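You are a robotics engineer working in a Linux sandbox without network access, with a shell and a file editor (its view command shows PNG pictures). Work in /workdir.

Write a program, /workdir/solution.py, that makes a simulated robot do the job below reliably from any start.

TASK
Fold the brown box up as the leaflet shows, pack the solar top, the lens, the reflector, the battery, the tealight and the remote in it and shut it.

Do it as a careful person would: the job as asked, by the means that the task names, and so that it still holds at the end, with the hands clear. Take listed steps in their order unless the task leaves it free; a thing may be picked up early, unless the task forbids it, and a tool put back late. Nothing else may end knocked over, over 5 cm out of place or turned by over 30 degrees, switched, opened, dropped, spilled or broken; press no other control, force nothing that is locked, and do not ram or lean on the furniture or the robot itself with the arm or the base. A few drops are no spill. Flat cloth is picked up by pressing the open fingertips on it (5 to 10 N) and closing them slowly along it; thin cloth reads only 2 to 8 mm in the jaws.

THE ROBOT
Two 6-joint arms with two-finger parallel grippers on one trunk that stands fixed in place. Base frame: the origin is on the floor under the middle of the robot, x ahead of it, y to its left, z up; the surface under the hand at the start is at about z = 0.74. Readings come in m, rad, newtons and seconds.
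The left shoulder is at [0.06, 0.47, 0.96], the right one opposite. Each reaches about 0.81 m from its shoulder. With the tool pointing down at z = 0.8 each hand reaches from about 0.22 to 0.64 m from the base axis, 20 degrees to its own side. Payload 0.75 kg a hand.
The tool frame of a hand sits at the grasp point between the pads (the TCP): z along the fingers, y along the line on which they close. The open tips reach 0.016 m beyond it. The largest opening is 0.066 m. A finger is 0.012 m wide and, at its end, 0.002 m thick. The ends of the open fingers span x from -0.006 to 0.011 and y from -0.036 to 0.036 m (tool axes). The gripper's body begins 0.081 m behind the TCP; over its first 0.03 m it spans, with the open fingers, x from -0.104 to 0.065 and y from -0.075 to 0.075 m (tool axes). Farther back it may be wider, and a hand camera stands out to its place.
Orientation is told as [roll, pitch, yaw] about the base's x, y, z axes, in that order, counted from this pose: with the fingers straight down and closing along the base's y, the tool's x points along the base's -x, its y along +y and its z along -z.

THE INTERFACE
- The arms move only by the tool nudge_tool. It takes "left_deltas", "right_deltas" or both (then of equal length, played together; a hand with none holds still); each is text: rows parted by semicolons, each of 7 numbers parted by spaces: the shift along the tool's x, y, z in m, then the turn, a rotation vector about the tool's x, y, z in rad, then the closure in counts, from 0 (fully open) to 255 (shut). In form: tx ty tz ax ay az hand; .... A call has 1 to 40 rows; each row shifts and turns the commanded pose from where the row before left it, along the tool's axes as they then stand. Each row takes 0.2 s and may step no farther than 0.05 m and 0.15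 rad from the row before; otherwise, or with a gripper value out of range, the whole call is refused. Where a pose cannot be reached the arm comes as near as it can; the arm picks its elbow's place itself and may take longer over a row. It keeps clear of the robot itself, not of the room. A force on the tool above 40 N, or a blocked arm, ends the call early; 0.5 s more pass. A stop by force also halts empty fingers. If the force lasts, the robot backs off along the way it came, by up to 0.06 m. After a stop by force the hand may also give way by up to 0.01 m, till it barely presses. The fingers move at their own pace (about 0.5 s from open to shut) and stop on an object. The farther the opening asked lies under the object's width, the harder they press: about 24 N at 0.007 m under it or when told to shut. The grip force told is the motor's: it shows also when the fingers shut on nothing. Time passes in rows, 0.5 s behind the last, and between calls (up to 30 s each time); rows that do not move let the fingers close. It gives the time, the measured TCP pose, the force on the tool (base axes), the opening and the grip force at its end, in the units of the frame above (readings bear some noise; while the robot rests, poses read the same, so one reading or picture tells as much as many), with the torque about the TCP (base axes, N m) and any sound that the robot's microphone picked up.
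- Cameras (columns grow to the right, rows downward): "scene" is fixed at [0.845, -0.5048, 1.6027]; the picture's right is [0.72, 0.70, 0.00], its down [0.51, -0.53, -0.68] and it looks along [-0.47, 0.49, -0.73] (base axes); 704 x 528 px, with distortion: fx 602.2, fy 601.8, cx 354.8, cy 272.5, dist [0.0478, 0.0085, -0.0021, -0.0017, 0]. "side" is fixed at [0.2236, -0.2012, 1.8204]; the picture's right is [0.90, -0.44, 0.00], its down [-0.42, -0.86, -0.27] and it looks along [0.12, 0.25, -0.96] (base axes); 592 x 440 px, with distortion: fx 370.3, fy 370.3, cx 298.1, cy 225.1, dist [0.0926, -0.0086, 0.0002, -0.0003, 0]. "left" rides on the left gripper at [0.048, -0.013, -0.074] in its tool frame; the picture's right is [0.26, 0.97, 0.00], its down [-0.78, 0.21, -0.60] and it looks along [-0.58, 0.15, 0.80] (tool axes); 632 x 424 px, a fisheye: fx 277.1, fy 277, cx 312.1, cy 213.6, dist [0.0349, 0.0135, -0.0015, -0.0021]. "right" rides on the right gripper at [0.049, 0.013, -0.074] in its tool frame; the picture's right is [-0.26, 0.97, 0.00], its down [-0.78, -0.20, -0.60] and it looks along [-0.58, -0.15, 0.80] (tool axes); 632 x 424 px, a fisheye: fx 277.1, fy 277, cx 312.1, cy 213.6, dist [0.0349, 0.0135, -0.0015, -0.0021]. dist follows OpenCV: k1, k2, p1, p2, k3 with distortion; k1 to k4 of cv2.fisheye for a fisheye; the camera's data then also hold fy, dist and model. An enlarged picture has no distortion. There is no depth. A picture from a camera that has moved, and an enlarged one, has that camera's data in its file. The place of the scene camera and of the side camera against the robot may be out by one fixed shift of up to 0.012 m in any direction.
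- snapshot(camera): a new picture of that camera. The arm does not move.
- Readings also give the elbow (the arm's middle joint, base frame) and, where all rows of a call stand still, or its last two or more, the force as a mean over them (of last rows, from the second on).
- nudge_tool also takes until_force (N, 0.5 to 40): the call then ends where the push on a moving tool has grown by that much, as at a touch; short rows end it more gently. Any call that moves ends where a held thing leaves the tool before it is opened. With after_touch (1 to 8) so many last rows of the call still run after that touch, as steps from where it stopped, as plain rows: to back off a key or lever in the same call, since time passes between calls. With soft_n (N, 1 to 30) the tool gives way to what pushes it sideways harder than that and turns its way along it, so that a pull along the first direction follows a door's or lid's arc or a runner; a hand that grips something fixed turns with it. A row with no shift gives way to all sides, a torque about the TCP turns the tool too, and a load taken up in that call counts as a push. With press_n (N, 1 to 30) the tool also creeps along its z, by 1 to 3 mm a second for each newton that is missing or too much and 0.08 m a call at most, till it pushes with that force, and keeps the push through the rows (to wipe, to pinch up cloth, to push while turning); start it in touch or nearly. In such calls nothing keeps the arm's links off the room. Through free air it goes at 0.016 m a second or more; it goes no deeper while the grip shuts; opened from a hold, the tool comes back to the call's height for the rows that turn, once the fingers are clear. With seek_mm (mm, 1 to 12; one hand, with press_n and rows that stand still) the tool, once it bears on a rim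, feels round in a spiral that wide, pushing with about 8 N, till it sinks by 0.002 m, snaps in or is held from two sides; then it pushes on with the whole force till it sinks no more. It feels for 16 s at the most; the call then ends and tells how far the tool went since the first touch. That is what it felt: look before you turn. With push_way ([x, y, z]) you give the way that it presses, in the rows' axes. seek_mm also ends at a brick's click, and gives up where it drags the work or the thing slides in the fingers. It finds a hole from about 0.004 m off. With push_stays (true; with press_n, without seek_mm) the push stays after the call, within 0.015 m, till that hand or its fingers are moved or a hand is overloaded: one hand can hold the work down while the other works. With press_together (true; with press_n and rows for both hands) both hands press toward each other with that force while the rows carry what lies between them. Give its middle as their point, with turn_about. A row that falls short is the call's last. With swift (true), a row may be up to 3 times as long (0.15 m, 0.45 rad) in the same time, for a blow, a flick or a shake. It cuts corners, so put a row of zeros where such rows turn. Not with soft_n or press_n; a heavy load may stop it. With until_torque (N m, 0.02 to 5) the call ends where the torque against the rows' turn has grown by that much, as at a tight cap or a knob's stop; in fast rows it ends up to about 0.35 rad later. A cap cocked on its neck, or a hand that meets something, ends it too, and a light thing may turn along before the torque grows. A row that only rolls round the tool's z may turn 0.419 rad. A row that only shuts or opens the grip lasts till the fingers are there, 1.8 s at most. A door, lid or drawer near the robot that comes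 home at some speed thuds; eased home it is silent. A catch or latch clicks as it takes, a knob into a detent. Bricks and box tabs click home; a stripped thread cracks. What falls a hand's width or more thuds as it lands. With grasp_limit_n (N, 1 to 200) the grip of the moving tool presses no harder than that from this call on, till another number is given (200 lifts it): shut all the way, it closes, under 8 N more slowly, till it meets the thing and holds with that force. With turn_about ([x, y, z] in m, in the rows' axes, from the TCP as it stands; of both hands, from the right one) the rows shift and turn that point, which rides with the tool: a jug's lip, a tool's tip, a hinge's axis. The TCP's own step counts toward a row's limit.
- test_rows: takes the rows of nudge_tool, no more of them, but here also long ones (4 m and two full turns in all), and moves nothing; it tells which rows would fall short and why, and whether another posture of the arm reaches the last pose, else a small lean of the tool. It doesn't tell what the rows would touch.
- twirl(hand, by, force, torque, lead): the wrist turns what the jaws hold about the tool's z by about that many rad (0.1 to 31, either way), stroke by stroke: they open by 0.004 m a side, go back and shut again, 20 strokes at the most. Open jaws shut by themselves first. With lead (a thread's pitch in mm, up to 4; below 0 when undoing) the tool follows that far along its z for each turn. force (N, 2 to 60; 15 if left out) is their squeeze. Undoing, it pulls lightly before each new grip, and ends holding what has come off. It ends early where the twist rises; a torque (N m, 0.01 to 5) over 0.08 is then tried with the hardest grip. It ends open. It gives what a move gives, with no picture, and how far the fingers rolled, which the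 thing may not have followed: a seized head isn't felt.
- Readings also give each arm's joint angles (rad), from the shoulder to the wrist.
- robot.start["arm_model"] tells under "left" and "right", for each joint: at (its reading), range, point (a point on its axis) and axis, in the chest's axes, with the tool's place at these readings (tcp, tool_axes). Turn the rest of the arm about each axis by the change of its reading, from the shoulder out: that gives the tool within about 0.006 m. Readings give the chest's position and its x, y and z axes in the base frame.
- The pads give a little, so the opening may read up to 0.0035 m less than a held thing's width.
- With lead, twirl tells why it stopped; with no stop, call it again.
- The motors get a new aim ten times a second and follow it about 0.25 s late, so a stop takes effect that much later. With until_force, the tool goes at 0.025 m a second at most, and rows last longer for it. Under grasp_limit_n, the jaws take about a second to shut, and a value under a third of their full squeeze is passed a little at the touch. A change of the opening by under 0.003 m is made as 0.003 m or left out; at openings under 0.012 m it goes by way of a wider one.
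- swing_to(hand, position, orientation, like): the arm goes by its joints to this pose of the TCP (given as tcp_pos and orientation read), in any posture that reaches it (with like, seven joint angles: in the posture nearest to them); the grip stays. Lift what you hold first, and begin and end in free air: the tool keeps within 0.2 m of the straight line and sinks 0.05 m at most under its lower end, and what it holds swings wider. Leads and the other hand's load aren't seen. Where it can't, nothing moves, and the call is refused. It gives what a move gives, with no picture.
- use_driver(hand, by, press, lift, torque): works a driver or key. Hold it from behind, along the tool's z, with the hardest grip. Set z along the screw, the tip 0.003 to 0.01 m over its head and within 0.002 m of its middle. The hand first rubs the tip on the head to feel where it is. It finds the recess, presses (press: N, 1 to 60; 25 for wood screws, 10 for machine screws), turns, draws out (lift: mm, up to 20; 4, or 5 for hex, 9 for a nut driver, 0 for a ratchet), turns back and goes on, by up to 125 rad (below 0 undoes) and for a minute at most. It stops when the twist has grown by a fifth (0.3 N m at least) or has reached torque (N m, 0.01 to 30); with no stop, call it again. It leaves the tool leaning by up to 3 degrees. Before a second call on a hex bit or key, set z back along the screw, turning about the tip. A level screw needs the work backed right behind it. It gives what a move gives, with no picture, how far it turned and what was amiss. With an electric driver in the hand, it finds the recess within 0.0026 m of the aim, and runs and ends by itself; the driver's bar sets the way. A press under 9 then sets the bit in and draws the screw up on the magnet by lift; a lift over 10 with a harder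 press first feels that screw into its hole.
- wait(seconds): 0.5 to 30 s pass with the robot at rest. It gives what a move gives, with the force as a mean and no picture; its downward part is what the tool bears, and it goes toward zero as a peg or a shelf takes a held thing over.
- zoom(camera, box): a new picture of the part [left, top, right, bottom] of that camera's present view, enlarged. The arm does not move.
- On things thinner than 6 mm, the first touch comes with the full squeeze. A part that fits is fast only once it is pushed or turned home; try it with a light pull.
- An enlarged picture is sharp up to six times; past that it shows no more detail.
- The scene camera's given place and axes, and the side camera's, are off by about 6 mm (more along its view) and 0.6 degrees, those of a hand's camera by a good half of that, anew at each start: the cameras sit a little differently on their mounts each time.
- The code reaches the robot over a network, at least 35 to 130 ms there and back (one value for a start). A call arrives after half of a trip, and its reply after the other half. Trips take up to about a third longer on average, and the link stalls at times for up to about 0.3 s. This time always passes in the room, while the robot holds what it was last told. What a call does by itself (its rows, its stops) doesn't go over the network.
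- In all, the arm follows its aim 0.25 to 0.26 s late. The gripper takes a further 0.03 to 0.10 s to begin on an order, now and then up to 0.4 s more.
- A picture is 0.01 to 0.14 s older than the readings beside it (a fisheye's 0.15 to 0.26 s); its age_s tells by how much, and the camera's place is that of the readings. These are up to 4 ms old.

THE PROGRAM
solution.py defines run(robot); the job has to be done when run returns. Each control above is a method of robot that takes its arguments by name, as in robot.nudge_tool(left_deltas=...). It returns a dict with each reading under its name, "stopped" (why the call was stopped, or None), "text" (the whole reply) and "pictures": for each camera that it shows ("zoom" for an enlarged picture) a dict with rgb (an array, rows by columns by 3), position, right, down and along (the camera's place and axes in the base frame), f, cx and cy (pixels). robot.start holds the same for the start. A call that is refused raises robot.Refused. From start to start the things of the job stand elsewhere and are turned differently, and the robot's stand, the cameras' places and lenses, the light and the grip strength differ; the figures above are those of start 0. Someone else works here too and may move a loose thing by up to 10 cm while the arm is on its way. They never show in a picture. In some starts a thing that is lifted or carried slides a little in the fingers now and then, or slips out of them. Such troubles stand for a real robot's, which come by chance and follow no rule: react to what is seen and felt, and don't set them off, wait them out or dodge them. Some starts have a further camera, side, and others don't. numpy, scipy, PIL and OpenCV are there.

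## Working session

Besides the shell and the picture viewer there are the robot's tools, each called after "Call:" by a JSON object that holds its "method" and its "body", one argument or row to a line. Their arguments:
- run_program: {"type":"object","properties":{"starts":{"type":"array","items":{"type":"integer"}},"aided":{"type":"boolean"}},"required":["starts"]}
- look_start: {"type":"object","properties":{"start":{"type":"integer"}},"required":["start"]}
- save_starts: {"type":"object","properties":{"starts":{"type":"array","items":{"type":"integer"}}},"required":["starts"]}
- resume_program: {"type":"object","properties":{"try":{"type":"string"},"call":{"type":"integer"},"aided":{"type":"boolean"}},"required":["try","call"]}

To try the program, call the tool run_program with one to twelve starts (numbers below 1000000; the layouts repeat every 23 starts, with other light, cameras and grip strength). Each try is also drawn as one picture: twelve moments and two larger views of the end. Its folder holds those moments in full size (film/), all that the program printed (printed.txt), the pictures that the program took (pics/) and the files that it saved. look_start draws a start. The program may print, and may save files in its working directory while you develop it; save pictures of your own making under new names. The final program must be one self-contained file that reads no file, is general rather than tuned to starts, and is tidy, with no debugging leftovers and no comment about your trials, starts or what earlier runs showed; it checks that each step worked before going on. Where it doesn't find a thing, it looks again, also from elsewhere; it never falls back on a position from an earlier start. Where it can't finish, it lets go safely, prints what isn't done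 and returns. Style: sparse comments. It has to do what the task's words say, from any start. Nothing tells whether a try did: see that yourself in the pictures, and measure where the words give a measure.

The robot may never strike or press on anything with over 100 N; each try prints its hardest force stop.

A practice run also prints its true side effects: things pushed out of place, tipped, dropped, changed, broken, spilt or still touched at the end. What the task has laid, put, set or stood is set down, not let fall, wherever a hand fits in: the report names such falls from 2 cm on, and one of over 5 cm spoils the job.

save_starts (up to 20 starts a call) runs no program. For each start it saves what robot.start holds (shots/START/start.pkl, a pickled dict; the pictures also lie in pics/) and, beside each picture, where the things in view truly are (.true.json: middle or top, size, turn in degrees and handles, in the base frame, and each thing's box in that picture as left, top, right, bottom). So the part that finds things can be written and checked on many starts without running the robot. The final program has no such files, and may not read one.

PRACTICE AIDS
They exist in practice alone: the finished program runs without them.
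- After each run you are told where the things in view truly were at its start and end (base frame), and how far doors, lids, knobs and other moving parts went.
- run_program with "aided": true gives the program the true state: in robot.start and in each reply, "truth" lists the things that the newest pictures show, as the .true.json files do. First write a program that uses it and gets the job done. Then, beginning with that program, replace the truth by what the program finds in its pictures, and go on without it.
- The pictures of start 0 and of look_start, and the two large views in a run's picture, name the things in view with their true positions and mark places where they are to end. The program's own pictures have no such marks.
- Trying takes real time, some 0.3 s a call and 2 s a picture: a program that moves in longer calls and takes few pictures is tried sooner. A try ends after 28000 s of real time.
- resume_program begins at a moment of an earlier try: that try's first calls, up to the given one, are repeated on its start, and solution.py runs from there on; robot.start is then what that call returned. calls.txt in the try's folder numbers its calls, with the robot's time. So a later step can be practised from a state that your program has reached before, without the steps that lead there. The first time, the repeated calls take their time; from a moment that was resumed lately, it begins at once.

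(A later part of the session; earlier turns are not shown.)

```bash
cd /workdir; ls dev; wc -l dev/a_*.py dev/b_*.py dev/x_dev.py
```

```text
a_core.py
a_fold.py
a_vis.py
a_wtrack.py
a_xitems.py
a_ypack.py
an7.py
an8.py
an_cal.py
an_cal2.py
an_cal3.py
an_id.py
an_id2.py
an_id3.py
an_k.py
armlog.pkl
b_job.py
dry.py
dry2.py
e1.py
e2.py
e3.py
e4.py
e5.py
e6.py
e7.py
e_cal.py
e_cal2.py
e_fing.py
e_id.py
fit0.py
geo0.py
lib0.py
lib1.py
logs.py
masks.pkl
mk.sh
off.py
t1.py
ti.py
tt.py
vis.py
vopt.py
x1.py
x10.py
x11.py
x12.py
x13.py
x14.py
x15.py
x16.py
x17.py
x18.py
x19.py
x2.py
x20.py
x21.py
x22.py
x23.py
x24.py
x3.py
x30.py
x31.py
x32.py
x33.py
x4.py
x40.py
x5.py
x6.py
x7.py
x8.py
x9.py
x_dev.py
  264 dev/a_core.py
  488 dev/a_fold.py
  131 dev/a_vis.py
  189 dev/a_wtrack.py
   71 dev/a_xitems.py
   84 dev/a_ypack.py
  232 dev/b_job.py
  162 dev/x_dev.py
 1621 total
```

```bash
cd /workdir/dev; cat a_core.py
```

```text
import re

import cv2
import numpy as np
from scipy.ndimage import map_coordinates
from scipy.optimize import least_squares
from scipy.spatial.transform import Rotation

X, Y, Z = np.eye(3)
inv = np.linalg.inv
DOWN = np.diag([-1., 1., -1.])
UPPER_ARM, FOREARM, HAND = .3059, .3, .1998
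UPPER_BEND = np.arctan2(.3, .06)
JOINT_LOW = np.array([-3.0, -1.78, .07, -3.0, -1.8, -3.0])
JOINT_HIGH = np.array([3.0, 1.19, 3.07, 3.0, 2.16, 3.0])
JOINT_FRICTION = np.array([.0035, .012, .0075, .004, .004, .004])
JOINT_STIFFNESS = np.array([110., 265., 230., 60., 80., 15.])
OPEN = .066
TABLE, CARD = .74, .003


class Trouble(Exception):
    pass


def unit(v):
    v = np.asarray(v, float)
    return v / np.linalg.norm(v)


def polar(degrees):
    return np.array([np.cos(np.radians(degrees)), 0, np.sin(np.radians(degrees))])


def pose(R=np.eye(3), p=(0, 0, 0)):
    T = np.eye(4)
    T[:3, :3], T[:3, 3] = R, p
    return T


def shift(*p):
    return pose(p=np.hstack(p))


def rot(axis, degrees):
    return Rotation.from_rotvec(unit(axis) * np.radians(degrees)).as_matrix()


def turn(axis, degrees, about=(0, 0, 0)):
    R = rot(axis, degrees)
    return pose(R, np.asarray(about) - R @ about)


def from_vector(v):
    return pose(Rotation.from_rotvec(v[3:]).as_matrix(), v[:3])


def to_vector(T):
    return np.r_[T[:3, 3], Rotation.from_matrix(T[:3, :3]).as_rotvec()]


def apply(T, points):
    return np.asarray(points, float) @ T[:3, :3].T + T[:3, 3]


def facing(z, y):
    """Tool axes with the fingers along z, closing as nearly along y as can be."""
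    z = unit(z)
    y = unit(np.asarray(y, float) - np.dot(y, z) * z)
    return np.array([np.cross(y, z), y, z]).T


def fingertip(side=0, gap=0.):
    return np.array([.006, side * gap / 2, .016])


def tool_at(R, place, point=fingertip()):
    return pose(R, np.asarray(place, float) - R @ point)


class Arm:
    """Kinematics of one arm, its calibration and the state of its joints' friction."""

    def __init__(self, name, reply):
        self.name = name
        self.shoulder = np.array(reply['arm_model'][name]['point'][1]) + reply['chest position']
        self.signs = np.array([-1, 1, 1, -1, 1, -1]) if name == 'left' else np.ones(6)
        self.offsets, self.mount, self.eye = np.zeros(6), np.eye(4), None
        self.gap = reply[name + '_finger_gap']
        self.trim, self.astray = np.zeros(6), False
        self.read(reply)
        self.restart()

    def read(self, reply):
        self.q = np.array(reply[self.name + '_joint angles'])[[0, 1, 3, 4, 5, 6]] * self.signs
        R = Rotation.from_euler('xyz', reply[self.name + '_orientation']).as_matrix() @ DOWN
        self.reading = pose(R, reply[self.name + '_tcp_pos'])
        self.opening = reply[self.name + '_finger_gap']

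    def restart(self):
        self.sent, self.aim, self.way = self.reading, self.q, np.zeros(6)

    def forward(self, q):
        rise, dip = UPPER_BEND - q[1], q[1] + q[2] - np.pi / 2
        r = UPPER_ARM * np.cos(rise) + FOREARM * np.cos(dip)
        z = UPPER_ARM * np.sin(rise) - FOREARM * np.sin(dip)
        R = (Rotation.from_euler('ZY', [q[0], dip]) * Rotation.from_euler('XYX', q[3:])).as_matrix() @ rot(Y, 90)
        return pose(R, self.shoulder + [r * np.cos(q[0]), r * np.sin(q[0]), z] + HAND * R[:, 2])

    def true(self, q):
        return self.mount @ self.forward(q + self.offsets)

    def solve(self, T, near=None):
        """Joint readings that put the real tool at T, or None."""
        T = inv(self.mount) @ T
        w = T[:3, 3] - HAND * T[:3, 2] - self.shoulder
        r, d = np.hypot(w[0], w[1]), np.linalg.norm(w)
        if not .1 < d < UPPER_ARM + FOREARM - .003:
            return None
        waist = np.arctan2(w[1], w[0])
        rise = np.arctan2(w[2], r) + np.arccos((UPPER_ARM ** 2 + d * d - FOREARM ** 2) / (2 * UPPER_ARM * d))
        dip = -np.arctan2(w[2] - UPPER_ARM * np.sin(rise), r - UPPER_ARM * np.cos(rise))
        M = Rotation.from_euler('ZY', [waist, dip]).as_matrix().T @ T[:3, :3] @ rot(Y, -90)
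        a, b, c = Rotation.from_matrix(M).as_euler('XYX')
        if near is not None and np.cos(a - near[3]) < 0:
            a, b, c = a - np.copysign(np.pi, a), -b, c - np.copysign(np.pi, c)
        q = np.array([waist, UPPER_BEND - rise, dip + np.pi / 2 - UPPER_BEND + rise, a, b, c]) - self.offsets
        return q if np.all((q > JOINT_LOW) & (q < JOINT_HIGH)) else None

    def reach(self, T, near=None):
        q = self.solve(T, near)
        if q is None:
            raise Trouble(f'the {self.name} hand cannot reach {np.round(T[:3, 3], 3)}')
        return q

    def order(self, q):
        """The pose to command so that sag and friction leave the joints at q."""
        self.way = np.clip(self.way + (q - self.aim) / .001, -1, 1)
        self.aim = q
        upper, fore = UPPER_ARM * np.cos(UPPER_BEND - q[1]), FOREARM * np.sin(q[1] + q[2])
        sag = np.array([0, .004 + .045 * upper + .025 * fore, .025 * fore, 0, 0, 0])
        return self.forward(q + JOINT_FRICTION * self.way - sag + self.trim)

    def pushing(self, T, force, point=fingertip()):
        """The pose to aim at so that the point of a tool held up at T pushes with that force."""
        q = self.reach(T)
        J = np.array([apply(self.true(q + e * 1e-5), point) - apply(T, point) for e in np.eye(6)]) / 1e-5
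        return self.true(q + J @ force / JOINT_STIFFNESS)

    @property
    def now(self):
        return self.true(self.q)

    @property
    def goal(self):
        return self.true(self.aim)

    def tip(self, side=0):
        return apply(self.now, fingertip(side, self.opening))


class Rig:
    def __init__(self, robot):
        self.robot, self.clicks = robot, 0
        self.left, self.right = self.arms = [Arm(name, robot.start) for name in ('left', 'right')]

    def call(self, control, **arguments):
        reply = getattr(self.robot, control)(**arguments)
        self.clicks += ' '.join(re.findall(r'heard:.*', reply['text'])).count('click')
        for arm in self.arms:
            arm.read(reply)
        return reply

    def swing(self, arm, T):
        q = arm.reach(T)
        sent = arm.order(q)
        angles = Rotation.from_matrix(sent[:3, :3] @ DOWN).as_euler('xyz')
        like = np.insert(q * arm.signs, 2, 0)
        self.call('swing_to', hand=arm.name, position=sent[:3, 3].tolist(), orientation=angles.tolist(), like=like.tolist())
        arm.sent, arm.astray = sent, False

    def move(self, ways, step=.03, **options):
        """Takes each arm through its waypoints: poses, or (pose, gap) pairs. False where a force stopped it."""
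        ways = {arm: [w if isinstance(w, tuple) else (w, None) for w in way] for arm, way in ways.items()}
        length = max(map(len, ways.values()))
        last = {arm: (arm.goal, arm.gap, arm.aim) for arm in ways}
        plan = {arm: [] for arm in ways}
        for i in range(length):
            targets = {arm: way[min(i, len(way) - 1)] for arm, way in ways.items()}
            moves = {arm: to_vector(inv(last[arm][0]) @ targets[arm][0]) for arm in ways}
            count = max(max(np.linalg.norm(v[:3]) / step, np.linalg.norm(v[3:]) / min(.09, step * 10)) for v in moves.values())
            count = max(1, int(np.ceil(count - .01)))
            for arm, (T, gap) in targets.items():
                start, first_gap, q = last[arm]
                gap = first_gap if gap is None else gap
                for t in np.arange(1, count + 1) / count:
                    q = arm.reach(start @ from_vector(moves[arm] * t), q)
                    plan[arm].append((q, first_gap + t * (gap - first_gap)))
                last[arm] = T, gap, q
        return self.play(plan, **options)

    def play(self, plan, **options):
        """Runs rows of (joints, gap) for each arm."""
        done, length = 0, max(map(len, plan.values()))
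        while done < length:
            texts = {}
            for arm, rows in plan.items():
                lines = []
                for q, arm.gap in rows[done:done + 40]:
                    sent = arm.order(q)
                    closure = int(np.clip(round(255 * (1 - arm.gap / OPEN)), 0, 255))
                    step = to_vector(inv(arm.sent) @ sent)
                    step /= max(1, np.linalg.norm(step[:3]) / .049, np.linalg.norm(step[3:]) / .148)
                    lines.append(' '.join(f'{v:.6f}' for v in step) + f' {closure}')
                    arm.sent = arm.sent @ from_vector(step)
                texts[arm.name + '_deltas'] = ';'.join(lines)
            stopped = self.call('nudge_tool', **texts, **options)['stopped']
            if not stopped:
                done += 40
                continue
            print('stopped:', stopped)  # note(
            for arm in plan:
                arm.restart()
            for arm in self.arms:
                arm.astray = True
            row = re.search(r'row (\d+)', stopped)
            if not (row and 'left the tool' in stopped):
                return False
            done += int(row[1])
        return True

    def travel(self, goals):
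        """Takes arms through free air by their joints, each to a pose or a (pose, gap) pair."""
        goals = {arm: goal if isinstance(goal, tuple) else (goal, arm.gap) for arm, goal in goals.items()}
        ends = {arm: arm.reach(T) for arm, (T, _) in goals.items()}
        count = max(np.abs(q - arm.aim) @ [.5, .5, .4, .25, .3, .25] for arm, q in ends.items())
        shares = np.linspace(0, 1, int(count / .04) + 3)[1:]
        plan = {arm: [(arm.aim + t * (q - arm.aim), goals[arm][1]) for t in shares] for arm, q in ends.items()}
        if not self.play(plan):
            raise Trouble('a hand met something on its way')
        for arm, (T, _) in goals.items():
            if arm.astray or np.abs(arm.q - arm.aim).max() > .04:
                print('resync', arm.name, arm.q - arm.aim)  # note(
                self.swing(arm, T)

    def settle(self, arms, tolerance=.001, tries=4):
        """In free air: corrects what the friction model left over."""
        goals = {arm: arm.goal for arm in arms}
        for _ in range(tries):
            off = [arm for arm in arms if np.linalg.norm(apply(goals[arm], fingertip()) - arm.tip()) > tolerance]
            if not off:
                return
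            for arm in off:
                arm.trim = np.clip(arm.trim + .8 * (arm.aim - arm.q), -.015, .015)
                arm.aim = arm.q
            self.move({arm: [goals[arm]] for arm in off})

    def look(self, camera, pause=.6):
        if pause:
            self.call('wait', seconds=pause)
        return self.view(self.robot.snapshot(camera=camera), camera)

    def view(self, reply, camera):
        return View(reply['pictures'][camera], camera, {arm.name: arm for arm in self.arms}.get(camera))
```

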